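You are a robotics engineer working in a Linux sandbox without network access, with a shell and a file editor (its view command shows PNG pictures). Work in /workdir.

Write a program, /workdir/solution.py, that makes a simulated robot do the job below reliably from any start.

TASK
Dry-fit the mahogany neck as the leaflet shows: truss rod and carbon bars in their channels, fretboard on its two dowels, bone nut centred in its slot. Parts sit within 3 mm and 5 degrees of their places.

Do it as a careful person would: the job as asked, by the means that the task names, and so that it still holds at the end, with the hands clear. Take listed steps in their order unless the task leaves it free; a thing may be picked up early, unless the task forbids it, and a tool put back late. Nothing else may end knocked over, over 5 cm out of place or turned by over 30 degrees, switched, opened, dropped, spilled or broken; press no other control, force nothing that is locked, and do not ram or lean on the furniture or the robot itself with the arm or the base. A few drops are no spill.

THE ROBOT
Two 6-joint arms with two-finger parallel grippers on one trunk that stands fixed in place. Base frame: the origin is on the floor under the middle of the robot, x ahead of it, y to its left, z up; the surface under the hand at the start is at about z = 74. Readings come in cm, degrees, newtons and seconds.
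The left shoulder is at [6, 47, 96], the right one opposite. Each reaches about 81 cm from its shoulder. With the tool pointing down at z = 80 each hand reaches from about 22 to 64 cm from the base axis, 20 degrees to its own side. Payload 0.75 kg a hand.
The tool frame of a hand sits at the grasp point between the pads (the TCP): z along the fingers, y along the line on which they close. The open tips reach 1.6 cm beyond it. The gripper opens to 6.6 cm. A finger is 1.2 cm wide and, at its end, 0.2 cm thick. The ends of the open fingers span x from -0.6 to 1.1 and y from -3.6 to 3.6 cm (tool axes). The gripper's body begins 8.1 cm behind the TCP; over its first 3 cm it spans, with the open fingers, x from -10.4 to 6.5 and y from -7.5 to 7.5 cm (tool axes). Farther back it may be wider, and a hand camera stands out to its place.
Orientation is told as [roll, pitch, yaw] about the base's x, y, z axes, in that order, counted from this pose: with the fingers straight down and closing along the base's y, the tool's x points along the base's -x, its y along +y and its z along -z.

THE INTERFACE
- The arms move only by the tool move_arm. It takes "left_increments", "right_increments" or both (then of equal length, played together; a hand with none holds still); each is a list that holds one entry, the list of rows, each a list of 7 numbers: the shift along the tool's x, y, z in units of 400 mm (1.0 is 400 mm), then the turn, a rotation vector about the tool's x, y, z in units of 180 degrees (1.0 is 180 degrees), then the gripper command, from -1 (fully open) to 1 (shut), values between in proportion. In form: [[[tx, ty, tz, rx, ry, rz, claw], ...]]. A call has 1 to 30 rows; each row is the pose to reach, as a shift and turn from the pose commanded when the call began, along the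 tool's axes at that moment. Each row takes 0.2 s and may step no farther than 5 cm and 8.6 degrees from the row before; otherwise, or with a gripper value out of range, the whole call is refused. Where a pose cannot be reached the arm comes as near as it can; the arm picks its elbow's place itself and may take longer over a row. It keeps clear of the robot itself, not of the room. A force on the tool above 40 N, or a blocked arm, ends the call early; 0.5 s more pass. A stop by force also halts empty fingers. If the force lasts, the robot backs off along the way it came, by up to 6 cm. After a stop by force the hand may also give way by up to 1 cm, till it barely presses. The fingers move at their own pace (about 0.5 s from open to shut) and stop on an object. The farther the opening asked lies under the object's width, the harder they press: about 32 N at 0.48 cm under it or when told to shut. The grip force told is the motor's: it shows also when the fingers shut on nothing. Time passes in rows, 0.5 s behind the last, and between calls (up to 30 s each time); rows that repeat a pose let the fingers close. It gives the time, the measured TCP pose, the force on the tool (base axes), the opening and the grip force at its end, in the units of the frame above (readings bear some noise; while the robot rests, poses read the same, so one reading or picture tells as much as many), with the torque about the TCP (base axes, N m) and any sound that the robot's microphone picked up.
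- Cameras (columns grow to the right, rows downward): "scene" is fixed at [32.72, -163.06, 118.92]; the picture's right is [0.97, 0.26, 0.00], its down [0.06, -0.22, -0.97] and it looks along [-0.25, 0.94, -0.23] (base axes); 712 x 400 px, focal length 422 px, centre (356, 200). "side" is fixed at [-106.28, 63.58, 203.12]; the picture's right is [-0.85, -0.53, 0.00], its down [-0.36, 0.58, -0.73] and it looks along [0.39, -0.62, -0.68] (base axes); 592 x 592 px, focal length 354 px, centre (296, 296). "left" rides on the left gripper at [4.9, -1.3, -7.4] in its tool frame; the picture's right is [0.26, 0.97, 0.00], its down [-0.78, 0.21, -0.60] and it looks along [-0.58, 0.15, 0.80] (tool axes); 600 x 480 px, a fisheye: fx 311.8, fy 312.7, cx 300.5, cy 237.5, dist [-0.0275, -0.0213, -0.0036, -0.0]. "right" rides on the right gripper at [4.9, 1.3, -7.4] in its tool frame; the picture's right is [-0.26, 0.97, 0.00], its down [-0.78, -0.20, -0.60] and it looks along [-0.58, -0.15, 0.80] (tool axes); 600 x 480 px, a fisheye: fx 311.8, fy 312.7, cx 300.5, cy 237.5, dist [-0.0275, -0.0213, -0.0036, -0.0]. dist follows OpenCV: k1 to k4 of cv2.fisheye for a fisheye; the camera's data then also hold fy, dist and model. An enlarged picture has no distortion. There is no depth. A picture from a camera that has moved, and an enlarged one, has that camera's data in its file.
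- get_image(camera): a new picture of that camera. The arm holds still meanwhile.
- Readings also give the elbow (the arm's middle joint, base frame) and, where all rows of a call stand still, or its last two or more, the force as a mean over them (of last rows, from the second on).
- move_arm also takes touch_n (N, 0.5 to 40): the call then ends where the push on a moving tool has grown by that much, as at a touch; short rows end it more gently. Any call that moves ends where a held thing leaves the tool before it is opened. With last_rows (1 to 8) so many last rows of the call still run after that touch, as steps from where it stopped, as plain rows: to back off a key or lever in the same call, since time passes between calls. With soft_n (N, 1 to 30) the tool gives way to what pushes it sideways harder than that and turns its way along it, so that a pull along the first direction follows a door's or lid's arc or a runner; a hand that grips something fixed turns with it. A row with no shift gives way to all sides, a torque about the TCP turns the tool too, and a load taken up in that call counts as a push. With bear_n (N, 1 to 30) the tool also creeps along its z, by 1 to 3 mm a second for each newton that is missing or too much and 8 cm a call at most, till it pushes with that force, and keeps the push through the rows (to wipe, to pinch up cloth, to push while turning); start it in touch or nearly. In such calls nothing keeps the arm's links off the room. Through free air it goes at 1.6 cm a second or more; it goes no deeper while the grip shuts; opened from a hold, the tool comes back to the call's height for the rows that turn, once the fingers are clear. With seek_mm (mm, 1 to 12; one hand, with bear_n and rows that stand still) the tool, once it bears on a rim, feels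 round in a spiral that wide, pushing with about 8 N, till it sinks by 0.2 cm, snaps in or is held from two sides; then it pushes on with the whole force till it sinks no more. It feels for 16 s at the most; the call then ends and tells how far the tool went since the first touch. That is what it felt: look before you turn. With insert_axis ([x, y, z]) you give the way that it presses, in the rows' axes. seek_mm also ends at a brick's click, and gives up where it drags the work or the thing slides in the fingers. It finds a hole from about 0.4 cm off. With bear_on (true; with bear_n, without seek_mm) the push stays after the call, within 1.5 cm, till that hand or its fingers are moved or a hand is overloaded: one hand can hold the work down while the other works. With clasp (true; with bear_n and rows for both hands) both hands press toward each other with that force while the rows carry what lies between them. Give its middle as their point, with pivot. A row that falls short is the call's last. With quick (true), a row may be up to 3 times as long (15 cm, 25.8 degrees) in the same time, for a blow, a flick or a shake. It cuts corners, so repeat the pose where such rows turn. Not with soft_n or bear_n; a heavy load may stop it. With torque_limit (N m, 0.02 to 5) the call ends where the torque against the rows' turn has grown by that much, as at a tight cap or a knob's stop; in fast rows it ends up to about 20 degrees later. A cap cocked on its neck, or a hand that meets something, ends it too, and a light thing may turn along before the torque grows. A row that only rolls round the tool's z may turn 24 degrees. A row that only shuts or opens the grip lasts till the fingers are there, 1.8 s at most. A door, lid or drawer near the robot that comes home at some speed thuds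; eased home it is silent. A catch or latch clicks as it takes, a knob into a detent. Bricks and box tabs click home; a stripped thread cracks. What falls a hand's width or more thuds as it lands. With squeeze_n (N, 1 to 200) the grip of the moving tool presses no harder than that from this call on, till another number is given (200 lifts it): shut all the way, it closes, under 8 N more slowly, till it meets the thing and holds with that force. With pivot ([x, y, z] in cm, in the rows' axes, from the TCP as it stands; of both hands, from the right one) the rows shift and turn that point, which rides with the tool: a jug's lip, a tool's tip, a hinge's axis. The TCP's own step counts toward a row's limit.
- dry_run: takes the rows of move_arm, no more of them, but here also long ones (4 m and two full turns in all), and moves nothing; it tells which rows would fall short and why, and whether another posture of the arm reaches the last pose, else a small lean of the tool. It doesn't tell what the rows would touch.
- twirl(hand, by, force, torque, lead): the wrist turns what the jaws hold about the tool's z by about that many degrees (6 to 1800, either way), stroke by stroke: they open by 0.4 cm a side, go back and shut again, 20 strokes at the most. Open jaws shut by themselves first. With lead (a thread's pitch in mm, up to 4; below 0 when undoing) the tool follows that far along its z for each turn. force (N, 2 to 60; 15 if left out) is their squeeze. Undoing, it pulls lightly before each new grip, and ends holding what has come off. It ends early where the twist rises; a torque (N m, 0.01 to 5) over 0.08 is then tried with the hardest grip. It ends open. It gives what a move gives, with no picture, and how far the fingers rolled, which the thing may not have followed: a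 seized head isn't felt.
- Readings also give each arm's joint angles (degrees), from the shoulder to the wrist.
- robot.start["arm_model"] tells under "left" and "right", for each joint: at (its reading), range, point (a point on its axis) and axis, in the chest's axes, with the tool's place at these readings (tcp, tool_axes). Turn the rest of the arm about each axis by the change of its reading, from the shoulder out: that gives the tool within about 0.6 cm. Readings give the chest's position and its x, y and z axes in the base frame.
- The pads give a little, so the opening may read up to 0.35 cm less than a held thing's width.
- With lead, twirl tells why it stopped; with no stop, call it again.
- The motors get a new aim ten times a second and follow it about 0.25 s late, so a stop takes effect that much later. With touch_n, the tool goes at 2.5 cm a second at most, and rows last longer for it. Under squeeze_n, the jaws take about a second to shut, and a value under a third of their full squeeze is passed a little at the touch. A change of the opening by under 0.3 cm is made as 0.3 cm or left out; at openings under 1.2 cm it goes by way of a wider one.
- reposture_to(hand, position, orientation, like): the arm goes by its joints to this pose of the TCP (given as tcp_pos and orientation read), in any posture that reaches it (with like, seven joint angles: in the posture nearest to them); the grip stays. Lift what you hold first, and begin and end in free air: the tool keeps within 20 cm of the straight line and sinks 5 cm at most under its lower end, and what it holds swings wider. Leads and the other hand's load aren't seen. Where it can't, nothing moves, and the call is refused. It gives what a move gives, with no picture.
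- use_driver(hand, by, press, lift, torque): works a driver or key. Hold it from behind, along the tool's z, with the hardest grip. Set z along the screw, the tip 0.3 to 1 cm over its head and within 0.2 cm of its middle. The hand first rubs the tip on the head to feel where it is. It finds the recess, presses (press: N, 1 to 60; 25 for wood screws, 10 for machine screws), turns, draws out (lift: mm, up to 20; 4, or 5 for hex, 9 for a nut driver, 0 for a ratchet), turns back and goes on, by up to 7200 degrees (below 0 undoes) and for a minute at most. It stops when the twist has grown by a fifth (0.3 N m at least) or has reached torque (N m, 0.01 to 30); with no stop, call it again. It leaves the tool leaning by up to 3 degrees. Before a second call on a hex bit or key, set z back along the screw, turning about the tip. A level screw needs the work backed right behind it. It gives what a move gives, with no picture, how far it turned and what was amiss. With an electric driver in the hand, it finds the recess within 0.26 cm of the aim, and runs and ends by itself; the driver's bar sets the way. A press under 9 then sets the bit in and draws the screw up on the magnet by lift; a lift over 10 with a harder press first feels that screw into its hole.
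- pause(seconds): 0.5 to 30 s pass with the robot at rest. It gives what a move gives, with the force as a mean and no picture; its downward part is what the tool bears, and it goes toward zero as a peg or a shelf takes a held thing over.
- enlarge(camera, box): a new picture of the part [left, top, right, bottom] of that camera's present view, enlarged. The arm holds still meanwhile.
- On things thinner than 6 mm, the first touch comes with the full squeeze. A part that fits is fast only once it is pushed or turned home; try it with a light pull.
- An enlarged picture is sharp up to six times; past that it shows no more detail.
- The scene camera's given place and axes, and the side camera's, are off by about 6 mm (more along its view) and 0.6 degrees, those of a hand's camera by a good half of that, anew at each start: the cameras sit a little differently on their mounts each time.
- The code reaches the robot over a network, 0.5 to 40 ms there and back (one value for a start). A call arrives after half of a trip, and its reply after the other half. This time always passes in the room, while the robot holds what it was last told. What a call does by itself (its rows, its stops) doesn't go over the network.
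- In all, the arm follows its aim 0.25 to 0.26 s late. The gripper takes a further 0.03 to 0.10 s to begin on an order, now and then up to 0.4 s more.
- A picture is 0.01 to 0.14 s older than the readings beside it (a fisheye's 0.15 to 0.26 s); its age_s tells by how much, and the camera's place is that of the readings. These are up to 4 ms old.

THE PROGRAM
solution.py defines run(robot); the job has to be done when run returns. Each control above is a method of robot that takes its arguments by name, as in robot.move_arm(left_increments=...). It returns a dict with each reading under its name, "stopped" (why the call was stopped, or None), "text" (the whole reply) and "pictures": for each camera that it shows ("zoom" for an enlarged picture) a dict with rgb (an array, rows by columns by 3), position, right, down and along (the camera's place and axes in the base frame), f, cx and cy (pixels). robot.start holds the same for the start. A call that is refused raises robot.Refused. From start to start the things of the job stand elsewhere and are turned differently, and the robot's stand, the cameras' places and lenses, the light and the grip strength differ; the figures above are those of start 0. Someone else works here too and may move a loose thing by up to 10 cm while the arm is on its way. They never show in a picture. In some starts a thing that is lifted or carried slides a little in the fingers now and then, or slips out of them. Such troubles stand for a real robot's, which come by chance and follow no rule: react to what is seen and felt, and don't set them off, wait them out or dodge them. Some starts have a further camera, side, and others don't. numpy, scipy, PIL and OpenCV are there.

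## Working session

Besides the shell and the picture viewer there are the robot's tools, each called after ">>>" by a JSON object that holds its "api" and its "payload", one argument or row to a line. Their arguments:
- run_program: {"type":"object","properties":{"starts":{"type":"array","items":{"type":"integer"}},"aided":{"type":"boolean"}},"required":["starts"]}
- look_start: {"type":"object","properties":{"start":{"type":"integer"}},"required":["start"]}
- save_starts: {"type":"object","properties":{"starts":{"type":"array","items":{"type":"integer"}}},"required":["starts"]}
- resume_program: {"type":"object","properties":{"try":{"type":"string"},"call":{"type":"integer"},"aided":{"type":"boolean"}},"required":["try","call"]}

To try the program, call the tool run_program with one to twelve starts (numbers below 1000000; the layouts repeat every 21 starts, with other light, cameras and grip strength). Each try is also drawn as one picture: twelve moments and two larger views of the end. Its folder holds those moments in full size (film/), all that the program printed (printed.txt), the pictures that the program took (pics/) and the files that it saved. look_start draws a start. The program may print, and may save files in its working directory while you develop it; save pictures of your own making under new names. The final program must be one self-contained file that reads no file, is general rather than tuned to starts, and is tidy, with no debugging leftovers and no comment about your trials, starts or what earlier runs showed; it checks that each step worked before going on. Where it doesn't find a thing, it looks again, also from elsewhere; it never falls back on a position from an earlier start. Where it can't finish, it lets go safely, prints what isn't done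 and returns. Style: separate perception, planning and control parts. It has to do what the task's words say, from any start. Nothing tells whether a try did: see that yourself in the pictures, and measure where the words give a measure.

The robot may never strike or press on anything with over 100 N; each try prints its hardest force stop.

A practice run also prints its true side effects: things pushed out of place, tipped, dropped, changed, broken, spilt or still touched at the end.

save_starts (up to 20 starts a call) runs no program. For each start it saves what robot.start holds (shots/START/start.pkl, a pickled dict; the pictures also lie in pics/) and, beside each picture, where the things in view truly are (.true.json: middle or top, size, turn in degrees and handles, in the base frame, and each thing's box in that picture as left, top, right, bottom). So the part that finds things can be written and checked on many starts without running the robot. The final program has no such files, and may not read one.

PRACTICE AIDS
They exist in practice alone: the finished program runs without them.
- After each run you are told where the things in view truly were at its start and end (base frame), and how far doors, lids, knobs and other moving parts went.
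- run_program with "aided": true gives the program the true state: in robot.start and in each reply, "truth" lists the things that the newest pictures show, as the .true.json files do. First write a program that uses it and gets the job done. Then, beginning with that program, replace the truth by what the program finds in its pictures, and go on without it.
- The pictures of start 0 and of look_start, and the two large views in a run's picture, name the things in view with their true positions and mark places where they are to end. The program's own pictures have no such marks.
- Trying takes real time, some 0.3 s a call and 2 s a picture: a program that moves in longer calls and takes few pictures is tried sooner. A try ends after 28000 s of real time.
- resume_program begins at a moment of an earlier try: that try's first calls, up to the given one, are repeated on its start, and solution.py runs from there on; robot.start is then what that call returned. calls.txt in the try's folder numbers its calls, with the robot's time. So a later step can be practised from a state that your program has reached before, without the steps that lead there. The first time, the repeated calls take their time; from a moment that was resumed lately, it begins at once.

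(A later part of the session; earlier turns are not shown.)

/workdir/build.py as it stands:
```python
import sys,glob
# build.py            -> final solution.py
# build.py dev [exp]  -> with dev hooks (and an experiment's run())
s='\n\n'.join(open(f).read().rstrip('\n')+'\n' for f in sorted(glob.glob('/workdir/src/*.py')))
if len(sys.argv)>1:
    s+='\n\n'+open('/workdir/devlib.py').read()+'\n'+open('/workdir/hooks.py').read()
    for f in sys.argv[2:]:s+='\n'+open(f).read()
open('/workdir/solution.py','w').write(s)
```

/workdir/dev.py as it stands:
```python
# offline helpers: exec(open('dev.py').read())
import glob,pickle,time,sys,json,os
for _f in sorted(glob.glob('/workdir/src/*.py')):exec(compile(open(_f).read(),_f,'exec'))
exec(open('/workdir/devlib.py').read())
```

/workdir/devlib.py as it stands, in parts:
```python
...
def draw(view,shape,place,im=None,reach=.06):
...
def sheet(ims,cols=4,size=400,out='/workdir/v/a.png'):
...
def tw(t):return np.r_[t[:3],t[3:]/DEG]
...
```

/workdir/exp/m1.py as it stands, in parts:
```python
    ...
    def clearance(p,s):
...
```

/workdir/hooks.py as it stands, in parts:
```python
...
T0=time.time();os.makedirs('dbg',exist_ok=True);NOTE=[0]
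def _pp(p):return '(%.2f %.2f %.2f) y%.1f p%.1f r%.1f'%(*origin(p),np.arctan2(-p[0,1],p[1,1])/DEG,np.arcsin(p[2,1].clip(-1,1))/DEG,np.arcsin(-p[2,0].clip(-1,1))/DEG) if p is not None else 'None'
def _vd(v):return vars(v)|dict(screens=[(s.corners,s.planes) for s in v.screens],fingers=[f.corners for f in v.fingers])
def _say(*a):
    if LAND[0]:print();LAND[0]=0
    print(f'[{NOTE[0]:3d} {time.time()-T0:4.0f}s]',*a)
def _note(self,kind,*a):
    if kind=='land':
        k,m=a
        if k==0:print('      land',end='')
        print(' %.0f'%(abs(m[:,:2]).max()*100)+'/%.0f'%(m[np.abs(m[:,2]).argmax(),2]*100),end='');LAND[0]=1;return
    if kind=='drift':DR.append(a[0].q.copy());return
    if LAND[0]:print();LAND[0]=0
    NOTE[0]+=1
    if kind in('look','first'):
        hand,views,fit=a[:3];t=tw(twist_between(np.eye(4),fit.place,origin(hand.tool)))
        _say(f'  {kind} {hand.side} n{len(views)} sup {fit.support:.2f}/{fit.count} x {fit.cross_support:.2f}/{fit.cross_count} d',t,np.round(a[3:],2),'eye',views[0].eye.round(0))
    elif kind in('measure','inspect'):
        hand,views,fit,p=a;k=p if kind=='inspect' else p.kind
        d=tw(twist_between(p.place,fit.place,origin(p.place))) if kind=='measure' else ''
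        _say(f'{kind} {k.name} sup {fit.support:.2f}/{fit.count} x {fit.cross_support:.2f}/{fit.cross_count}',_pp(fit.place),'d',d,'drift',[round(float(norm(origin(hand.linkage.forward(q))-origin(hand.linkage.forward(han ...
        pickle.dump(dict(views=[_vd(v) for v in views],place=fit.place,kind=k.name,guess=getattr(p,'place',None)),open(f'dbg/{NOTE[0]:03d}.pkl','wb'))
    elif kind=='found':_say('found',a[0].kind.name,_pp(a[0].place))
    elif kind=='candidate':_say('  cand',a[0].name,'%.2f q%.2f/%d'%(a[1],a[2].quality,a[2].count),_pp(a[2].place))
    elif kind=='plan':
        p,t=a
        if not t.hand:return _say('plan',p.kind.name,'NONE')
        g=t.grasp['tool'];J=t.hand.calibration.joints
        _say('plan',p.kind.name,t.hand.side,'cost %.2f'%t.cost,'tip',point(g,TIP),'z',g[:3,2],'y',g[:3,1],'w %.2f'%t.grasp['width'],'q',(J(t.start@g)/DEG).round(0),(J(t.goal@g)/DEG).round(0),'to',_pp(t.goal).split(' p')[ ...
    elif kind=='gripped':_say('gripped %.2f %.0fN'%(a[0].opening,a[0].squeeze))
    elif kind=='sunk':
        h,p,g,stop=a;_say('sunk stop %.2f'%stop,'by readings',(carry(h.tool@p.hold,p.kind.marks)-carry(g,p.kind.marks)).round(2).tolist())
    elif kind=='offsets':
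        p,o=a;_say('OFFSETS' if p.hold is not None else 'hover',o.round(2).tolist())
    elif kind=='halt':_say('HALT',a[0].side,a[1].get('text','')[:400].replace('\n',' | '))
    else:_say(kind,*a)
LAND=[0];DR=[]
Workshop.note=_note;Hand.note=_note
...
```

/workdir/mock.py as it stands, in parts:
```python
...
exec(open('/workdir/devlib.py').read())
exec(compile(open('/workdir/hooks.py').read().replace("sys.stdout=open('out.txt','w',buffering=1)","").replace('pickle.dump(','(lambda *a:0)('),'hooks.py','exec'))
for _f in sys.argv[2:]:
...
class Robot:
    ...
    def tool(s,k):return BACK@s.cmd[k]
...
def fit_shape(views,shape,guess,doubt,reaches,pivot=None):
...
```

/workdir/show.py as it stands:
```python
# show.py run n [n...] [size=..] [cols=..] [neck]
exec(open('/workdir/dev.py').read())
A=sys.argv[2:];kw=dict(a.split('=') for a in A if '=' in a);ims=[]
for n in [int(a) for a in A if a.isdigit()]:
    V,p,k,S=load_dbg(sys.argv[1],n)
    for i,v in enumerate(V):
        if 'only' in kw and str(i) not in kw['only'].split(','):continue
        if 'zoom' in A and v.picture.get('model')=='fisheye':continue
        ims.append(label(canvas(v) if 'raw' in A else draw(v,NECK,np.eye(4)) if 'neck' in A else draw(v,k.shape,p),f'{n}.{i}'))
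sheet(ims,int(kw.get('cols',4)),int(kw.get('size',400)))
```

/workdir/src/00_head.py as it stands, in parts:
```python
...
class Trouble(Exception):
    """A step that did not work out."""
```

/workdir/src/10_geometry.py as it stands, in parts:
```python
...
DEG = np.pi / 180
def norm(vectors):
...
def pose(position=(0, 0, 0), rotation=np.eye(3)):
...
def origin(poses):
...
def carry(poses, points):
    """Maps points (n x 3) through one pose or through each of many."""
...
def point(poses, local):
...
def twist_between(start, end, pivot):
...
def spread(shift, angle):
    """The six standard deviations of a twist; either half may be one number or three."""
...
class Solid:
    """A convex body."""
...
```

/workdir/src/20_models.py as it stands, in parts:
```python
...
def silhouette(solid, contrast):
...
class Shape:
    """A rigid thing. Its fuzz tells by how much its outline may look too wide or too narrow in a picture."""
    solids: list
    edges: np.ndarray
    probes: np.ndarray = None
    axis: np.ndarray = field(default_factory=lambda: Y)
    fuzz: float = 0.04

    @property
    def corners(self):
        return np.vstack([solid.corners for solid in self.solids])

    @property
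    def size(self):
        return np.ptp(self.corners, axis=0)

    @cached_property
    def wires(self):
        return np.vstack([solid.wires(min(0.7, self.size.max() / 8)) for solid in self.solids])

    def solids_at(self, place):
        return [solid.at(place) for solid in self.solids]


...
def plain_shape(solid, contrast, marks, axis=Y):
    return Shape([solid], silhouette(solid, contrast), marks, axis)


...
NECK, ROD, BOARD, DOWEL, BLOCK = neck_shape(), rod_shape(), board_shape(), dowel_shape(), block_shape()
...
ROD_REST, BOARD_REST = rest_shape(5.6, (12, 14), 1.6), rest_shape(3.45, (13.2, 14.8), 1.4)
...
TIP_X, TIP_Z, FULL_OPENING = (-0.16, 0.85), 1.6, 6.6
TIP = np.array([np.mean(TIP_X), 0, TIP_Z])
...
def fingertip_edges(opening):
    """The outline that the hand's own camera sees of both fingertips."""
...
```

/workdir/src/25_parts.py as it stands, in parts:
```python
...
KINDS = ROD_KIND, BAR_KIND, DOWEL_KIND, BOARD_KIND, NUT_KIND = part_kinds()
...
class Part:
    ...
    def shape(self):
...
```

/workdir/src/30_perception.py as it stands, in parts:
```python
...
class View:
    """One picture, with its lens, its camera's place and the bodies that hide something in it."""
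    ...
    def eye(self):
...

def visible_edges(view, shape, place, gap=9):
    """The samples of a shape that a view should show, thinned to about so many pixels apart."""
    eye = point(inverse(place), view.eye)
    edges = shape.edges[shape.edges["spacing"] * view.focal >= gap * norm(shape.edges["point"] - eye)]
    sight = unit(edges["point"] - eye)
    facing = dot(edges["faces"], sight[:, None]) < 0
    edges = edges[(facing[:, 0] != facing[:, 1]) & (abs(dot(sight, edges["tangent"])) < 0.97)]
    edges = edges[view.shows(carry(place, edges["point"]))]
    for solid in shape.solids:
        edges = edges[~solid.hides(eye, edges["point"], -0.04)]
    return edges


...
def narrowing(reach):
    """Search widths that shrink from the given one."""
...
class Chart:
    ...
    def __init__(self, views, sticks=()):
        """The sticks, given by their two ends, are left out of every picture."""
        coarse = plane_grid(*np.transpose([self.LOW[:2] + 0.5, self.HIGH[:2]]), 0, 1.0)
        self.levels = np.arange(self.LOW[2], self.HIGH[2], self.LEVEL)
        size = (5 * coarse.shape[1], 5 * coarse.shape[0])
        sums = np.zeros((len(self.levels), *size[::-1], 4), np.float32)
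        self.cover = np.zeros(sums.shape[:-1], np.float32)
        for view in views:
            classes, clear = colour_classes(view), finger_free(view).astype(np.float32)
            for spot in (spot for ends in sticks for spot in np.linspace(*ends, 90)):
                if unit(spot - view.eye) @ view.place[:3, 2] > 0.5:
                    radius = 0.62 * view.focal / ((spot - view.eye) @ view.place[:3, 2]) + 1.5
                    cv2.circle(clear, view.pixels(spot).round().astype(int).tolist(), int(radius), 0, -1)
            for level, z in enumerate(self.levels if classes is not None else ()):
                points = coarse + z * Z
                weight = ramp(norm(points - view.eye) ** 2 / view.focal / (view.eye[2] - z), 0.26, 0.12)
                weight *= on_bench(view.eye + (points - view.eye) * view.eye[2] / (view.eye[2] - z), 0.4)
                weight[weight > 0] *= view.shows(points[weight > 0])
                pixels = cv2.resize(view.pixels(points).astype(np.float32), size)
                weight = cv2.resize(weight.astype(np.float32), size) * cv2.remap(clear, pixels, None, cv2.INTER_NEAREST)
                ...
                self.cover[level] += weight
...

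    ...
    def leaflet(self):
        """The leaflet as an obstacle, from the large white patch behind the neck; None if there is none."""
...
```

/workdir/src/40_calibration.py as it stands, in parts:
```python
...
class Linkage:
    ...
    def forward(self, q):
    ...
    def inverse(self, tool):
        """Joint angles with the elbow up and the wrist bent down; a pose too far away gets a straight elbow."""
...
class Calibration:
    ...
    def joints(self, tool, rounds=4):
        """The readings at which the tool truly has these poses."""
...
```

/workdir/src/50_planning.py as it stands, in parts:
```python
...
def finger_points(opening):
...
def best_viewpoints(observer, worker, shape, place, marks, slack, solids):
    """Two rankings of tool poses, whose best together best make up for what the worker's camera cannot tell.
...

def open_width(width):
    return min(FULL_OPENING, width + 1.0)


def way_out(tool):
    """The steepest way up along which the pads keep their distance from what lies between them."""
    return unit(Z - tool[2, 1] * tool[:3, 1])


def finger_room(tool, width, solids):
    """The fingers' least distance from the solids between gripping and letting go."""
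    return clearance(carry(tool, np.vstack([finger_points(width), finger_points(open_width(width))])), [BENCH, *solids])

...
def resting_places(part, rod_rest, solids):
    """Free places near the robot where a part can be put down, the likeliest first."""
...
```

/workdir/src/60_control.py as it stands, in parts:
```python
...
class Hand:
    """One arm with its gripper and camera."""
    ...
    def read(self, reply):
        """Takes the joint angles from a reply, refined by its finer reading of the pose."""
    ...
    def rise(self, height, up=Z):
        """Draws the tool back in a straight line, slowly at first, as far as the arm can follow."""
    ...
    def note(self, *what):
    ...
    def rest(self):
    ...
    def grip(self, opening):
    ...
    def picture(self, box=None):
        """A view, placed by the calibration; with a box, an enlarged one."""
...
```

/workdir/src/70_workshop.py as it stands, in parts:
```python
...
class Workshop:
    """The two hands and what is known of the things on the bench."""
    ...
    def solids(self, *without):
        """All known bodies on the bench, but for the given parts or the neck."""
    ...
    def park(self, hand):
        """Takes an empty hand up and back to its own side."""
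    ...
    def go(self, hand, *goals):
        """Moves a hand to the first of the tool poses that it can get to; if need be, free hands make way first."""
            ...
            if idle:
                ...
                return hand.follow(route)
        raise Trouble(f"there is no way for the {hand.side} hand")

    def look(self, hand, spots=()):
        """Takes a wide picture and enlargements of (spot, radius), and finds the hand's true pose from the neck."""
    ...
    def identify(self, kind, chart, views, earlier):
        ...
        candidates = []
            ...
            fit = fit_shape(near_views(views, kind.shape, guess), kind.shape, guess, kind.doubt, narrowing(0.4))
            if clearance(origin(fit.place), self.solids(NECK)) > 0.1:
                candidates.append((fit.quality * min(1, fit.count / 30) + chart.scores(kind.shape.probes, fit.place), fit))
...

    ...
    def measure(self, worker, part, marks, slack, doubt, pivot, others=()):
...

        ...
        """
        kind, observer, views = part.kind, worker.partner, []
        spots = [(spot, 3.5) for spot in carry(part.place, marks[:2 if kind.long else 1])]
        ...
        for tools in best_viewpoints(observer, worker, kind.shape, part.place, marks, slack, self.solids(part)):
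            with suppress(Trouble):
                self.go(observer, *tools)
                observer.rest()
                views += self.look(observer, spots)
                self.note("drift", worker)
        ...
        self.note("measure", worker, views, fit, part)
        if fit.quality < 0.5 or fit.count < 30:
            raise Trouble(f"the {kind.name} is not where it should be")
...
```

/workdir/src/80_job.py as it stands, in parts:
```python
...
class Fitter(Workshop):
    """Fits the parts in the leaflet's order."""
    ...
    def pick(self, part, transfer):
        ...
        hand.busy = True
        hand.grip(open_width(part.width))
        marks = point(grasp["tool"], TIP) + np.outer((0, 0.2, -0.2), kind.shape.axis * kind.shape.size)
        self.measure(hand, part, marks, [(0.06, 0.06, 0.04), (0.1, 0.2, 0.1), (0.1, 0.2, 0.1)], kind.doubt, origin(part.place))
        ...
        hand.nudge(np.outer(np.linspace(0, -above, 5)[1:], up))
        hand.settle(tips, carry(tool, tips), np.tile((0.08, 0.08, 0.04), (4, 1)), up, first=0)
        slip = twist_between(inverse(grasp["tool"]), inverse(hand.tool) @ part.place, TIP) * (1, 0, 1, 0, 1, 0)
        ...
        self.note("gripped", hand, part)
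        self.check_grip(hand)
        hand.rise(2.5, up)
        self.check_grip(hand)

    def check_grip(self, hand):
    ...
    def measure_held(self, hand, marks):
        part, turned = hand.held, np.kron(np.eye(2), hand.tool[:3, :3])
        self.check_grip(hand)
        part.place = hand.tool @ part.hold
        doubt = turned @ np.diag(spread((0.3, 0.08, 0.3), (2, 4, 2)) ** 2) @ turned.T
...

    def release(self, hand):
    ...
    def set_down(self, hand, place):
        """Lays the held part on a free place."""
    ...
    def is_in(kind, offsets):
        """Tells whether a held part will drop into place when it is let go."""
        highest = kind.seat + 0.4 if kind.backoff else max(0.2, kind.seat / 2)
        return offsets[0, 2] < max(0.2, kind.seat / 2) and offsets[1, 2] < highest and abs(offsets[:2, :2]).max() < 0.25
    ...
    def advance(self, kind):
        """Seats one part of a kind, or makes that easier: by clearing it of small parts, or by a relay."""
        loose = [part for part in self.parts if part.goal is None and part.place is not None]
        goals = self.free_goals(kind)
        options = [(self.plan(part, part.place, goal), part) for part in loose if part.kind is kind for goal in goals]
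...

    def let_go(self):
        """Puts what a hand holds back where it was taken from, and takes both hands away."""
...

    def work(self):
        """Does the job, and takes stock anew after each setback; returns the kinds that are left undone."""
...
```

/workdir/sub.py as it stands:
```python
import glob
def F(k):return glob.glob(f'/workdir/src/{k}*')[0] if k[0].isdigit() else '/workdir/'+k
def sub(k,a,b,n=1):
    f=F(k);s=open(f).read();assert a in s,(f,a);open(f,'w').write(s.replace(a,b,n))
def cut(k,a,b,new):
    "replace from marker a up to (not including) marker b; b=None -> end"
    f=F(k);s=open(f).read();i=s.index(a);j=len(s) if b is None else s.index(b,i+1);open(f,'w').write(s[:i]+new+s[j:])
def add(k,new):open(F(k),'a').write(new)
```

```bash
cd /workdir; cat > /tmp/p3.py <<'EOF'
exec(open('/workdir/sub.py').read())
sub('20','''    fuzz: float = 0.04

''','''    fuzz: float = 0.04
    gap: float = 9.0

''')
sub('20','''    """A rigid thing. Its fuzz tells by how much its outline may look too wide or too narrow in a picture."""''',
'''    """A rigid thing. Its outline may look too wide or too narrow by its fuzz, and is sampled a gap of pixels apart."""''')
sub('20','''    return Shape([solid], silhouette(solid, contrast), marks, axis)''','''    return Shape([solid], silhouette(solid, contrast), marks, axis, gap=9 if np.ptp(solid.corners) > 5 else 4.5)''')
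sub('30','def visible_edges(view, shape, place, gap=9):\n    """The samples of a shape that a view should show, thinned to about so many pixels apart."""','def visible_edges(view, shape, place):\n    """The samples of a shape that a view should show."""')
sub('30','>= gap * norm','>= shape.gap * norm')
sub('70','''            if clearance(origin(fit.place), self.solids(NECK)) > 0.1:''','''            if clearance(carry(fit.place, kind.shape.wires), self.solids(NECK)) > -0.25:''')
cut('70','        kind, observer, views = part.kind','        for view in views:\n            view.screens = view.screens + self.solids(part)','''        kind, observer, looks = part.kind, worker.partner, []
        spots = [(spot, 3.5) for spot in carry(part.place, marks[:2 if kind.long else 1])]
        observer.grip(FULL_OPENING)
        for tools in best_viewpoints(observer, worker, kind.shape, part.place, marks, slack, self.solids(part)):
            with suppress(Trouble):
                self.go(observer, *tools)
                observer.rest()
                looks.append((worker.q, self.look(observer, spots)))
        views = self.look(worker, spots + [(point(worker.tool, TIP), 3.5)] * kind.long)
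        for then, earlier in looks:
            creep = worker.tool @ inverse(worker.calibration.tool(then)) if worker.held is part else pose()
            for view in earlier:
                view.place = creep @ view.place
            views += earlier
''')
sub('70','if fit.quality < 0.5 or fit.count < 30:','if fit.quality < 0.5 or fit.count < 15:')
sub('80','highest = kind.seat + 0.4 if kind.backoff','highest = kind.seat + 0.75 if kind.backoff')
cut('50','def open_width','def way_out','''def open_width(width):
    return min(FULL_OPENING, width + 1.0)


def roomy_width(tool, width, solids):
    """An opening that keeps the fingers as far from a part as from what is around it."""
    wider = (min(FULL_OPENING, width + 2 * gap) for gap in (1.4, 1.1, 0.8))
    return next((opening for opening in wider if clearance(carry(tool, finger_points(opening)), solids) > (opening - width) / 3),
                open_width(width))


''')
sub('80','''        hand.grip(open_width(part.width))
        marks = point''','''        hand.grip(roomy_width(part.place @ grasp["tool"], part.width, self.solids(part)))
        marks = point''')
sub('80','np.tile((0.08, 0.08, 0.04), (4, 1))','np.tile((0.08, 0.08, 0.05), (4, 1))')
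sub('80','''        with suppress(Trouble):
            self.measure_held(hand, marks)
        self.check_grip(hand)
''','''        self.check_grip(hand)
        with suppress(Trouble):
            self.measure_held(hand, marks)
''')
sub('80','''        part, turned = hand.held, np.kron(np.eye(2), hand.tool[:3, :3])
        self.check_grip(hand)
''','''        part, turned = hand.held, np.kron(np.eye(2), hand.tool[:3, :3])
        self.check_grip(hand)
''')
cut('80','    def let_go','    def work','''    def put_back(self, hand):
        """Frees a hand: its part goes back to where it was, or else to any free place."""
        part = hand.held
        others = resting_places(part, self.stands.get(ROD_REST), self.solids(part))
        for place in (part.home, *itertools.islice(others, 0, 60, 4)):
            with suppress(Trouble):
                hand.rise(1.5)
                self.set_down(hand, place)
            if not hand.held:
                return

    def let_go(self):
        """Puts down what the hands hold, and takes them away."""
        for hand in self.hands:
            if hand.held:
                self.put_back(hand)
            if hand.held:
                self.release(hand)
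            hand.busy = False
        for hand in self.hands:
            with suppress(Trouble):
                self.park(hand)

''')
sub('80','''        loose = [part for part in self.parts if part.goal is None and part.place is not None]
''','''        self.note("state")
        loose = [part for part in self.parts if part.goal is None and part.place is not None]
''')
sub('70','''        raise Trouble(f"there is no way for''','''        self.note("noway", hand, goals)
        raise Trouble(f"there is no way for''')
sub('hooks.py',"""    if kind=='drift':DR.append(a[0].q.copy());return
""","""    if kind=='state':
        pickle.dump(dict(hands=[{k:v for k,v in vars(h).items() if k not in('robot','partner','linkage','calibration','held')}|dict(cal={k:v for k,v in vars(h.calibration).items() if k!='linkage'}) for h in self.hands],parts=[(p.place,p.goal) for p in self.parts],leaflet=self.leaflet.corners,stands=[self.stands.get(s) for s in(BLOCK,ROD_REST,BOARD_REST)],surveys=self.surveys),open(f'dbg/state_{CALLS[0]}.pkl','wb'));return
    if kind=='noway':
        h,G=a;_say('NOWAY',h.side,'q',(h.q/DEG).round(),'other',(h.partner.q/DEG).round(),[(h.calibration.joints(g)/DEG).round().tolist() for g in G[:2]],origin(G[0]) if G else '');return
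""")
sub('hooks.py',""",'drift',[round(float(norm(origin(hand.linkage.forward(q))-origin(hand.linkage.forward(hand.q)))),2) for q in DR[:-1]],'w %.2f'%hand.opening);DR.clear()""",""",'w %.2f'%hand.opening)""")
sub('hooks.py',"""print(f'[{NOTE[0]:3d} {time.time()-T0:4.0f}s]',*a)""","""print(f'[{NOTE[0]:3d} c{CALLS[0]} {time.time()-T0:.0f}s]',*a)""")
sub('hooks.py',"""_say('plan',p.kind.name,t.hand.side,'cost %.2f'%t.cost,'tip',point(g,TIP),'z',g[:3,2],'y',g[:3,1],'w %.2f'%t.grasp['width'],'q',(J(t.start@g)/DEG).round(0),(J(t.goal@g)/DEG).round(0),""","""_say('plan',p.kind.name,t.hand.side,'cost %.1f'%t.cost,'tip',_l(point(g,TIP)),'z',_l(g[:3,2]),'y',_l(g[:3,1]),'q',_l(J(t.start@g)/DEG,0),_l(J(t.goal@g)/DEG,0),""")
sub('hooks.py',"def _pp(p)","def _l(v,n=2):return '['+' '.join('%g'%(round(x,n)+0) for x in np.ravel(v))+']'\ndef _pp(p)")
sub('hooks.py',"d=tw(twist_between(p.place,fit.place,origin(p.place))) if","d=tw(twist_between(p.place,fit.place,origin(p.place)));d=_l(d[:3])+_l(d[3:],1) if".replace("d=tw(twist_between(p.place,fit.place,origin(p.place)));d=_l(d[:3])+_l(d[3:],1) if","d=_tw(twist_between(p.place,fit.place,origin(p.place))) if"))
sub('hooks.py',"def _pp(p)","def _tw(t):return _l(t[:3])+_l(t[3:]/DEG,1)\ndef _pp(p)")
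sub('hooks.py',"o.round(2).tolist())","*map(_l,o))")
cut('hooks.py','LAND=[0];DR=[]',None,'''LAND=[0];CALLS=[0]
Workshop.note=_note;Hand.note=_note;Fitter.PATIENCE=3
class _Robot:
    def __init__(s,r):s._r=r;s.start=r.start;s.Refused=r.Refused
    def __getattr__(s,n):
        CALLS[0]+=1;return getattr(s._r,n)
_run=run
_init=Workshop.__init__;_stock0=Workshop.take_stock
def _resume(path):
    "dev: continue from a pickled state (file runs/RUN/dbg/state_CALL.pkl)"
    S=pickle.load(open(path,'rb'));CALLS[0]=int(path.split('_')[-1][:-4])
    def init(self,robot):
        robot.start=pickle.load(open(os.path.dirname(path)+'/start.pkl','rb'));_init(self,robot)
        for h,d in zip(self.hands,S['hands']):vars(h.calibration).update(d.pop('cal'));vars(h).update(d)
        for p,(a,b) in zip(self.parts,S['parts']):p.place,p.goal=a,b
        self.leaflet=Solid(S['leaflet']);self.stands={s:p for s,p in zip((BLOCK,ROD_REST,BOARD_REST),S['stands']) if p is not None};self.surveys=S['surveys']
    def stock(self):Workshop.take_stock=_stock0
    Workshop.__init__=init;Workshop.take_stock=stock
def run(robot):
    robot=_Robot(robot)
    if 'arm_model' not in robot.start or CALLS[0] or os.path.exists('/workdir/resume.txt'):_resume(open('/workdir/resume.txt').read().strip())
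    else:pickle.dump(robot.start,open('dbg/start.pkl','wb'))
    try:_run(robot)
    except Exception:print();print(traceback.format_exc())
    _say('END')
''')
sub('mock.py',"run(R)\n","_run(R)\n")
EOF
python3 /tmp/p3.py; cat > log.sh <<'EOF'
#!/bin/bash
# log.sh run start [from-pattern] [width]
sed -n "/${3:-plan}/,\$p" runs/$1_start$2/out.txt | grep -v "  look " | cut -c1-${4:-170}
EOF
cat > brief.sh <<'EOF'
#!/bin/bash
# brief.sh run start : one line per step
grep -E "plan|OFFS|Setb|HALT|NOWAY|gripped|None|Trace|Error|END|seated|Not fit" runs/$1_start$2/out.txt | sed -E 's/^\[ *([0-9]+) c([0-9]+) [0-9]+s\] OFFSETS/ o\1/; s/^\[.*\] gripped/ g/' | cut -c1-${3:-175} | awk '/^ [og]/{printf "%s",$0;next}{printf "\n%s\n",$0}' | grep -v '^$'
EOF
chmod +x brief.sh; timeout 200 python3 mock.py 10 quiet 2>&1 | cut -c1-200; cat > exp/skip.py <<'EOF'
KINDS_ALL=KINDS
_fg=Fitter.free_goals
Fitter.free_goals=lambda s,k:[] if k in(ROD_KIND,BAR_KIND) else _fg(s,k)
Fitter.PATIENCE=2
EOF
python3 build.py dev exp/skip.py
```

```text
[  1 c0 0s] plan truss rod right cost 0.3 tip [0 0 -0.02] z [0 0 -1] y [-1 0 0] q [39 28 109 0 42 -47] [27 38 89 0 53 -63] to (0.00 -10.50 2.65) y-0.0
[  2 c0 2s] plan carbon bar right cost 0.5 tip [0 0 -0.04] z [0 0 -1] y [-1 0 0] q [48 22 123 0 36 -38] [30 37 89 0 53 -60] to (-1.15 -8.56 2.80) y-0.0
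[  3 c0 3s] plan carbon bar right cost 0.5 tip [0 0 -0.04] z [0 0 -1] y [-1 0 0] q [43 25 116 0 39 -43] [28 41 83 0 57 -62] to (1.15 -8.56 2.80) y-0.0
[  4 c0 5s] plan dowel right cost 0.3 tip [0 0 0.3] z [0 0 -1] y [1 0 0] q [48 49 70 0 61 -130] [3 32 99 0 49 3] to (1.25 -29.21 2.80) y90.0
[  5 c0 7s] plan dowel left cost 0.9 tip [0 -0.22 0.43] z [0 -0.5 -0.87] y [1 0 0] q [-32 37 101 -38 53 124] [-48 55 59 -1 36 2] to (1.25 13.15 2.80) y40.0
[  6 c0 9s] plan fretboard right cost 0.8 tip [0 0.47 -0.03] z [0 0.34 -0.94] y [1 0 0] q [20 61 48 21 65 103] [21 35 96 27 45 92] to (0.00 -8.54 3.40) y-0.0
[  7 c0 11s] plan nut right cost 1.9 tip [0 -0.36 0.45] z [0 0.5 -0.87] y [1 0 0] q [59 45 86 39 34 105] [57 56 56 -31 54 -108] to (0.00 15.28 3.40) y-90.0
All parts are seated.
MOCK 10 calls 320 pics 292 t 757 seated [1, 1, 1, 1, 1, 1, 1]
```

>>> {"api": "run_program", "payload": {
  "starts": [13,3,10]
}}

```text
start 13: the program ran to its end; ended at 453 s after 279 calls; force stops 0; side effects: none; picture: runs/022_start13/film.png
truly, at the start (base frame, cm): blue truss rod middle [33.5, -13.0, 75.8], turned -90.0 degrees; carbon bar middle [25.1, -13.0, 75.7], turned -90.0 degrees; carbon bar middle [29.3, -13.0, 75.7], turned -90.0 degrees; dotted fretboard middle [54.7, -10.6, 75.7], turned -90.0 degrees; black dowel middle [34.4, 10.6, 74.9], turned -82.0 degrees; black dowel middle [36.1, -6.3, 74.9], turned 133.0 degrees; bone top nut middle [50.1, -4.8, 74.6], turned 116.0 degrees; dowel block middle [29.5, 19.0, 75.0], turned -90.0 degrees; mahogany neck middle [43.0, -5.4, 76.0], turned -90.0 degrees; rod rest middle [29.3, -13.0, 74.8], turned -90.0 degrees; gold speed knob middle [33.5, -47.3, 76.5], turned 90.0 degrees; thumbwheel post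 middle [39.3, -47.5, 76.5], turned 90.0 degrees; gold speed knob middle [27.7, -47.3, 76.5], turned 90.0 degrees; tailpiece stud middle [44.5, -47.5, 76.3], turned 90.0 degrees; fretboard rest middle [54.7, -10.6, 74.7], turned -90.0 degrees; cream switch tip middle [33.5, -52.5, 77.0], turned 90.0 degrees
truly, at the end (base frame, cm): blue truss rod middle [33.5, -13.0, 75.8], turned -90.0 degrees; carbon bar middle [25.1, -13.0, 75.7], turned -90.0 degrees; carbon bar middle [29.3, -13.0, 75.7], turned -90.0 degrees; dotted fretboard middle [54.7, -10.6, 75.7], turned -90.0 degrees; black dowel middle [34.4, 10.6, 74.9], turned -82.0 degrees; black dowel middle [36.1, -6.3, 74.9], turned 133.0 degrees; bone top nut middle [50.1, -4.8, 74.6], turned 116.0 degrees; gold speed knob middle [27.7, -47.3, 76.5], turned 90.0 degrees; gold speed knob middle [33.5, -47.3, 76.5], turned 90.0 degrees; gold speed knob middle [27.7, -52.5, 76.5], turned 90.0 degrees; cream switch tip middle [33.5, -52.5, 77.0], turned 90.0 degrees; thumbwheel post middle [39.3, -47.5, 76.5], turned 90.0 degrees; brown pickup box right lid wing middle [28.2, 50.7, 74.1], turned to 0.0 degrees (shut 90.0, open 0.0); brown pickup box lid flap middle [39.5, 41.2, 74.1], turned to 0.0 degrees (shut 90.0, open 0.0); gold speed knob middle [27.7, -57.7, 76.5], turned 90.0 degrees; thumbwheel post middle [39.3, -52.5, 76.5], turned 90.0 degrees
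truly, parts that move: brown pickup box right lid wing turns from 90 (shut) to 0 (open) degrees: 0 at the start, 0 to 0 on the way, 0 at the end; brown pickup box lid flap turns from 90 (shut) to 0 (open) degrees: 0 at the start, 0 to 0 on the way, 0 at the end; brown pickup box lid turns from 90 (shut) to 0 (open) degrees: 0 at the start, 0 to 0 on the way, 0 at the end; brown pickup box right back ear turns from 90 (shut) to 0 (open) degrees: 0 at the start, 0 to 0 on the way, 0 at the end; brown pickup box back wall turns from 90 (shut) to 0 (open) degrees: -0 at the start, -0 to -0 on the way, -0 at the end; brown pickup box left lid wing turns from 90 (shut) to 0 (open) degrees: 0 at the start, 0 to 0 on the way, 0 at the end

start 3: the program ran to its end; ended at 393 s after 255 calls; force stops 0; side effects: none; picture: runs/022_start3/film.png
truly, at the start (base frame, cm): blue truss rod middle [37.6, -26.8, 75.8], turned -83.0 degrees; carbon bar middle [29.3, -27.8, 75.7], turned -83.0 degrees; carbon bar middle [33.5, -27.3, 75.7], turned -83.0 degrees; dotted fretboard middle [60.4, -31.2, 75.7], turned -87.0 degrees; black dowel middle [53.9, -1.7, 74.9], turned -90.0 degrees; black dowel middle [41.4, 2.2, 74.9], turned 89.0 degrees; bone top nut middle [29.3, 12.9, 74.6], turned 49.0 degrees; dowel block middle [34.5, 4.0, 75.0], turned -90.0 degrees; rod rest middle [33.5, -27.3, 74.8], turned -83.0 degrees; mahogany neck middle [48.0, -20.4, 76.0], turned -90.0 degrees; brown pickup box lid flap middle [44.5, 26.2, 74.1], turned to 0.0 degrees (shut 90.0, open 0.0); fretboard rest middle [60.4, -31.2, 74.7], turned -87.0 degrees; gold speed knob middle [38.5, -62.3, 76.5], turned 90.0 degrees; gold speed knob middle [32.7, -62.3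, 76.5], turned 90.0 degrees; thumbwheel post middle [44.3, -62.5, 76.5], turned 90.0 degrees; brown pickup box right lid wing middle [33.3, 35.7, 74.1], turned to 0.0 degrees (shut 90.0, open 0.0)
truly, at the end (base frame, cm): blue truss rod middle [37.6, -26.8, 75.8], turned -83.0 degrees; carbon bar middle [29.3, -27.8, 75.7], turned -83.0 degrees; carbon bar middle [33.5, -27.3, 75.7], turned -83.0 degrees; dotted fretboard middle [60.4, -31.2, 75.7], turned -87.0 degrees; black dowel middle [53.9, -1.7, 74.9], turned -90.0 degrees; black dowel middle [41.4, 2.2, 74.9], turned 89.0 degrees; bone top nut middle [29.3, 12.9, 74.6], turned 49.0 degrees; brown pickup box right lid wing middle [33.3, 35.7, 74.1], turned to 0.0 degrees (shut 90.0, open 0.0); brown pickup box right back ear middle [32.2, 46.4, 74.1], turned to 0.0 degrees (shut 90.0, open 0.0); rod rest middle [33.5, -27.3, 74.8], turned -83.0 degrees; brown pickup box right side middle [32.2, 57.2, 74.1], turned to 0.0 degrees (shut 90.0, open 0.0); brown pickup box lid middle [44.5, 36.0, 74.1], turned to 0.0 degrees (shut 90.0, open 0.0); brown pickup box back wall middle [44.5, 46.3, 74.1], turned to -0.0 degrees (shut 90.0, open 0.0); gold speed knob middle [32.7, -62.3, 76.5], turned 90.0 degrees; gold speed knob middle [38.5, -62.3, 76.5], turned 90.0 degrees; brown pickup box lid flap middle [44.5, 26.2, 74.1], turned to 0.0 degrees (shut 90.0, open 0.0)
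truly, parts that move: brown pickup box lid flap turns from 90 (shut) to 0 (open) degrees: 0 at the start, 0 to 0 on the way, 0 at the end; brown pickup box right lid wing turns from 90 (shut) to 0 (open) degrees: 0 at the start, 0 to 0 on the way, 0 at the end; brown pickup box right back ear turns from 90 (shut) to 0 (open) degrees: 0 at the start, 0 to 0 on the way, 0 at the end; brown pickup box right side turns from 90 (shut) to 0 (open) degrees: 0 at the start, 0 to 0 on the way, 0 at the end; brown pickup box lid turns from 90 (shut) to 0 (open) degrees: 0 at the start, 0 to 0 on the way, 0 at the end; brown pickup box back wall turns from 90 (shut) to 0 (open) degrees: -0 at the start, -0 to -0 on the way, -0 at the end; brown pickup box left lid wing turns from 90 (shut) to 0 (open) degrees: 0 at the start, 0 to 0 on the way, 0 at the end; brown pickup box left back ear turns from 90 (shut) to 0 (open) degrees: 0 at the start, 0 to 0 on the way, 0 at the end

start 10: the program ran to its end; ended at 287 s after 221 calls; force stops 0; side effects: none; picture: runs/022_start10/film.png
truly, at the start (base frame, cm): blue truss rod middle [37.0, -22.4, 75.8], turned -94.0 degrees; carbon bar middle [28.6, -21.8, 75.7], turned -94.0 degrees; carbon bar middle [32.8, -22.1, 75.7], turned -94.0 degrees; dotted fretboard middle [60.1, -20.1, 75.7], turned -91.0 degrees; black dowel middle [36.0, 16.4, 74.9], turned 151.0 degrees; black dowel middle [41.8, -7.9, 74.9], turned -42.0 degrees; bone top nut middle [28.6, 5.3, 74.6], turned 103.0 degrees; dowel block middle [34.5, 9.0, 75.0], turned -90.0 degrees; rod rest middle [32.8, -22.1, 74.8], turned -94.0 degrees; mahogany neck middle [48.0, -15.4, 76.0], turned -90.0 degrees; brown pickup box lid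 flap middle [44.5, 31.2, 74.1], turned to 0.0 degrees (shut 90.0, open 0.0); brown pickup box right lid wing middle [33.2, 40.7, 74.1], turned to 0.0 degrees (shut 90.0, open 0.0); fretboard rest middle [60.1, -20.1, 74.7], turned -91.0 degrees; brown pickup box lid middle [44.5, 41.1, 74.1], turned to 0.0 degrees (shut 90.0, open 0.0)
truly, at the end (base frame, cm): blue truss rod middle [37.0, -22.4, 75.8], turned -94.0 degrees; carbon bar middle [28.6, -21.8, 75.7], turned -94.0 degrees; carbon bar middle [32.8, -22.1, 75.7], turned -94.0 degrees; dotted fretboard middle [60.1, -20.1, 75.7], turned -91.0 degrees; black dowel middle [36.0, 16.4, 74.9], turned 151.0 degrees; black dowel middle [41.8, -7.9, 74.9], turned -42.0 degrees; bone top nut middle [28.6, 5.3, 74.6], turned 103.0 degrees; brown pickup box right lid wing middle [33.2, 40.7, 74.1], turned to 0.0 degrees (shut 90.0, open 0.0); brown pickup box right back ear middle [32.2, 51.4, 74.1], turned to 0.0 degrees (shut 90.0, open 0.0); gold speed knob middle [32.7, -57.3, 76.5], turned 90.0 degrees; brown pickup box lid middle [44.5, 41.1, 74.1], turned to 0.0 degrees (shut 90.0, open 0.0); gold speed knob middle [38.5, -57.3, 76.5], turned 90.0 degrees; rod rest middle [32.8, -22.1, 74.8], turned -94.0 degrees; brown pickup box lid flap middle [44.5, 31.2, 74.1], turned to 0.0 degrees (shut 90.0, open 0.0); gold speed knob middle [32.7, -62.5, 76.5], turned 90.0 degrees; brown pickup box back wall middle [44.5, 51.4, 74.1], turned to -0.0 degrees (shut 90.0, open 0.0)
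truly, parts that move: brown pickup box lid flap turns from 90 (shut) to 0 (open) degrees: 0 at the start, 0 to 0 on the way, 0 at the end; brown pickup box right lid wing turns from 90 (shut) to 0 (open) degrees: 0 at the start, 0 to 0 on the way, 0 at the end; brown pickup box lid turns from 90 (shut) to 0 (open) degrees: 0 at the start, 0 to 0 on the way, 0 at the end; brown pickup box right back ear turns from 90 (shut) to 0 (open) degrees: 0 at the start, 0 to 0 on the way, 0 at the end; brown pickup box back wall turns from 90 (shut) to 0 (open) degrees: -0 at the start, -0 to -0 on the way, -0 at the end; brown pickup box right side turns from 90 (shut) to 0 (open) degrees: 0 at the start, 0 to 0 on the way, 0 at the end; brown pickup box left lid wing turns from 90 (shut) to 0 (open) degrees: 0 at the start, 0 to 0 on the way, 0 at the end
```

```bash
cd /workdir; for s in 13 3 10; do ./brief.sh 022 $s; echo; done
```

```text
[ 44 c136 185s] plan dowel NONE
Setback: the dowel is out of reach.
[ 92 c276 394s] plan dowel NONE
Setback: the dowel is out of reach.
Not fitted: dowel, fretboard, nut.
[ 92 c279 404s] END

[ 38 c127 148s] found nut None
[ 49 c145 179s] plan dowel NONE
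Setback: the dowel is out of reach.
[ 77 c233 282s] found nut None
[ 88 c252 328s] plan dowel NONE
Setback: the dowel is out of reach.
Not fitted: dowel, fretboard, nut.
[ 88 c255 335s] END

Setback: the neck was not found.
[ 52 c218 243s] plan dowel NONE
Setback: the dowel is out of reach.
Not fitted: dowel, fretboard, nut.
[ 52 c221 249s] END
```

```bash
cd /workdir; grep -E "cand|found|inspect" runs/022_start3/out.txt | head -24 | cut -c1-150; head -24 runs/022_start10/out.txt | cut -c1-150
```

```text
[ 21 c108 110s]   cand fretboard 1.48 q0.89/2401 (12.40 -10.71 1.60) y3.4 p0.2 r0.8
[ 22 c108 110s] found fretboard (12.40 -10.71 1.60) y3.4 p0.2 r0.8
[ 23 c108 114s]   cand truss rod 2.07 q0.97/796 (-10.38 -6.43 1.91) y6.6 p0.0 r0.3
[ 24 c108 114s] found truss rod (-10.38 -6.43 1.91) y6.6 p0.0 r0.3
[ 25 c108 117s]   cand carbon bar 1.79 q0.97/710 (-18.73 -7.37 1.66) y6.5 p0.1 r0.0
[ 26 c108 117s] found carbon bar (-18.73 -7.37 1.66) y6.5 p0.1 r0.0
[ 27 c108 119s]   cand carbon bar 1.77 q0.98/834 (-14.55 -6.89 1.66) y6.6 p0.1 r-0.2
[ 28 c108 119s] found carbon bar (-14.55 -6.89 1.66) y6.6 p0.1 r-0.2
[ 29 c108 125s]   cand nut 1.29 q0.74/170 (-18.68 33.34 0.67) y139.1 p-0.3 r6.5
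[ 32 c117 139s] inspect nut sup 0.68/194 x 0.26/42 (-18.59 33.24 0.78) y139.2 p-0.1 r30.1 d  w 6.59
[ 33 c117 139s]   cand nut 0.53 q0.37/142 (2.31 -32.57 2.39) y92.4 p46.3 r5.7
[ 36 c127 148s] inspect nut sup 0.23/133 x 0.43/37 (2.30 -32.81 1.73) y97.4 p35.6 r3.8 d  w 6.59
[ 37 c127 148s]   cand nut 0.41 q0.28/149 (2.54 -32.58 2.16) y101.5 p47.0 r42.8
[ 38 c127 148s] found nut None
[ 39 c127 149s]   cand dowel 1.39 q0.87/204 (5.92 18.76 0.84) y80.1 p-0.1 r0.2
[ 42 c136 160s] inspect dowel sup 0.93/120 x 0.83/48 (5.89 18.74 0.88) y81.9 p0.2 r-0.2 d  w 6.59
[ 43 c136 160s] found dowel (5.89 18.74 0.88) y81.9 p0.2 r-0.2
[ 44 c136 161s]   cand dowel 1.39 q0.87/204 (5.92 18.76 0.85) y80.1 p-0.1 r0.2
[ 47 c145 170s] inspect dowel sup 0.93/120 x 0.85/48 (5.90 18.74 0.89) y78.4 p0.0 r-0.1 d  w 6.59
[ 48 c145 170s] found dowel (5.90 18.74 0.89) y78.4 p0.0 r-0.1
[ 66 c233 264s]   cand fretboard 1.54 q0.93/2359 (12.41 -10.71 1.68) y3.3 p0.0 r0.9
[ 67 c233 264s] found fretboard (12.41 -10.71 1.68) y3.3 p0.0 r0.9
[ 68 c233 270s]   cand truss rod 2.07 q0.98/789 (-10.37 -6.44 1.93) y6.6 p0.2 r0.5
[ 69 c233 270s] found truss rod (-10.37 -6.44 1.93) y6.6 p0.2 r0.5
[  1 c7 8s]   first right n1 sup 0.97/374 x 0.85/13 d [ 49.67 -20.87  71.56   1.96   2.1   -3.27] [] eye [ 34. -23. 104.]
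[  2 c12 14s]   first right n1 sup 0.98/1151 x 0.98/90 d [ 0.16  0.21 -0.09 -1.08 -0.16 -0.13] [] eye [ -1. -26.  30.]
[  3 c17 18s]   look right n3 sup 0.96/1225 x 0.99/74 d [-0.06 -0.08  0.01  0.49 -0.1  -0.12] [0.61] eye [ -1. -27.  27.]
[  4 c22 22s]   look right n3 sup 0.89/433 x 0.79/39 d [ 0.31 -0.62 -0.18  0.44  0.32  0.32] [0.78] eye [-22. -35.  25.]
[  5 c27 26s]   look right n3 sup 0.89/558 x 0.88/17 d [ 0.19  0.16 -0.01  0.49  0.15  0.15] [0.47] eye [-25.  -8.  25.]
[  6 c32 30s]   look right n3 sup 0.98/644 x 0.87/15 d [0.01 0.01 0.02 0.16 0.32 0.02] [0.26] eye [ -4. -18.  25.]
[  7 c37 35s]   look right n3 sup 0.99/564 x 1.00/61 d [ 0.17  0.1  -0.06 -0.3   0.1   0.01] [0.3] eye [-9.  6. 27.]
[  8 c43 40s]   look right n3 sup 0.91/979 x 0.93/15 d [-0.07 -0.    0.    0.27 -0.32  0.  ] [0.3] eye [ 8. -1. 27.]
[  9 c49 47s]   look right n3 sup 0.94/794 x 0.89/70 d [-0.13  0.03  0.26 -0.33 -0.53 -0.01] [0.22] eye [  5. -34.  25.]
[ 10 c54 50s]   look right n3 sup 0.97/862 x 0.85/20 d [-0.07 -0.08 -0.05  0.26 -0.21  0.03] [0.21] eye [  1. -16.  25.]
Setback: the neck was not found.
[ 11 c94 85s]   look right n3 sup 0.97/1236 x 0.99/70 d [ 0.03 -0.   -0.03  0.01  0.09 -0.03] [0.19] eye [ -1. -27.  26.]
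[ 12 c99 90s]   look right n3 sup 0.89/272 x 0.76/21 d [ 0.11  0.01 -0.14 -0.01 -0.06  0.01] [0.21] eye [-22. -19.  26.]
[ 13 c104 94s]   look right n3 sup 0.97/270 x 1.00/7 d [ 0.1   0.06 -0.01 -0.    0.09 -0.1 ] [0.21] eye [-11.  -0.  25.]
[ 14 c109 98s]   look right n3 sup 0.96/779 x 0.95/38 d [ 0.    0.08  0.02 -0.09  0.12 -0.04] [0.2] eye [-18. -26.  26.]
[ 15 c114 102s]   look right n3 sup 0.98/739 x 0.94/35 d [ 0.07  0.09 -0.03 -0.2   0.29  0.  ] [0.21] eye [-7.  4. 26.]
[ 16 c119 106s]   look right n3 sup 0.95/998 x 0.83/24 d [-0.06 -0.01 -0.01  0.08 -0.2   0.  ] [0.2] eye [10. -2. 26.]
[ 17 c125 112s]   look right n3 sup 0.98/761 x 0.98/57 d [-0.03  0.02 -0.02  0.03 -0.05  0.01] [0.19] eye [  0. -26.  26.]
[ 18 c130 116s]   look right n3 sup 0.94/829 x 0.90/20 d [-0.1  -0.01  0.05  0.12 -0.47  0.05] [0.19] eye [ 5. -8. 25.]
[ 19 c143 127s]   first left n1 sup 0.94/128 x 0.84/32 d [ 51.49 -11.84  71.91  -0.97   2.3    2.29] [] eye [ 36.  14. 104.]
[ 20 c148 133s]   first left n1 sup 0.97/870 x 1.00/102 d [-0.2   0.29 -0.08 -0.51  0.08 -0.37] [] eye [-5. 18. 30.]
[ 21 c153 137s]   look left n3 sup 0.93/734 x 0.95/96 d [-0.14 -0.13  0.02  0.05 -0.21 -0.  ] [0.67] eye [ 2. 26. 27.]
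[ 22 c158 141s]   look left n3 sup 0.93/198 x 1.00/32 d [ 0.15  0.32  0.01 -0.04 -0.37 -0.17] [0.68] eye [-22.  19.  25.]
[ 23 c163 145s]   look left n3 sup 0.98/190 x 1.00/6 d [ 0.19  0.06  0.01  0.12  0.25 -0.29] [0.39] eye [-15.   6.  27.]
```

```bash
cd /workdir; python3 show.py 022_start3 32 cols=4 size=400; cp v/a.png v/b.png; ls runs/022_start10/pics | sed -n '55,100p' | tr '\n' ' '
```

```text
049_zoom.json 049_zoom.png 050_zoom.json 050_zoom.png 055_right.json 055_right.png 056_zoom.json 056_zoom.png 057_zoom.json 057_zoom.png 061_right.json 061_right.png 062_zoom.json 062_zoom.png 063_zoom.json 063_zoom.png 070_left.json 070_left.png 071_zoom.json 071_zoom.png 072_zoom.json 072_zoom.png 075_left.json 075_left.png 076_zoom.json 076_zoom.png 077_zoom.json 077_zoom.png 081_left.json 081_left.png 082_zoom.json 082_zoom.png 083_zoom.json 083_zoom.png 087_left.json 087_left.png 088_zoom.json 088_zoom.png 089_zoom.json 089_zoom.png 092_left.json 092_left.png 093_zoom.json 093_zoom.png 094_zoom.json 094_zoom.png 
```

View /workdir/v/b.png

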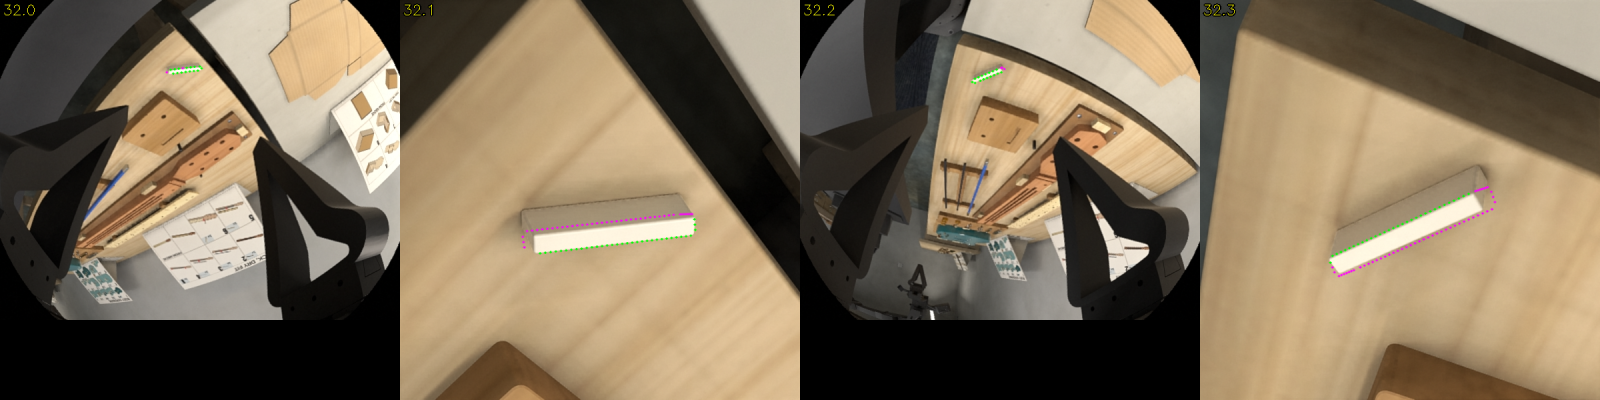

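```bash
cd /workdir; cat > exp/cal.py <<'EOF'
exec(open('/workdir/dev.py').read())
from PIL import Image
def pic(d,n):
    f=glob.glob(f'/workdir/runs/{d}/pics/{n:03d}_*.png')[0];j=json.load(open(f[:-3]+'json'));j['rgb']=np.array(Image.open(f).convert('RGB'));return j
d=sys.argv[1];S=pickle.load(open(f'/workdir/runs/{d}/dbg/start.pkl','rb'))
class R:start=S
h=Hand(R,sys.argv[2]);ims=[]
for n in map(int,sys.argv[3:]):
    tips=[]
    for k in(1,2):
        p=pic(d,n+k)
        if 'f' not in p:print(p.keys())
        v=View(p);v.place=h.told_mount;tips.append(v)
    sh=Shape([],fingertip_edges(6.6),fuzz=.001)
    fit=fit_shape(tips,sh,pose(),spread(.4,.4),narrowing(.9),origin(h.told_mount));print(n,fit.support,fit.count,tw(twist_between(pose(),fit.place,origin(h.told_mount))))
    ims+=[draw(v,sh,fit.place) for v in tips]
sheet(ims,4,350)
EOF
python3 exp/cal.py 022_start10 left 70 75 81 87
```

```text
70 0.75 44 [-0.542  0.017  0.444  0.157 -0.141 -0.078]
75 0.25 44 [ 0.25  -0.56  -0.305  0.08   0.001  0.037]
81 0.6590909090909091 44 [-0.54   0.026  0.431  0.19  -0.11  -0.04 ]
87 0.6363636363636364 44 [-0.565 -0.001  0.364  0.447 -0.128 -0.597]
```

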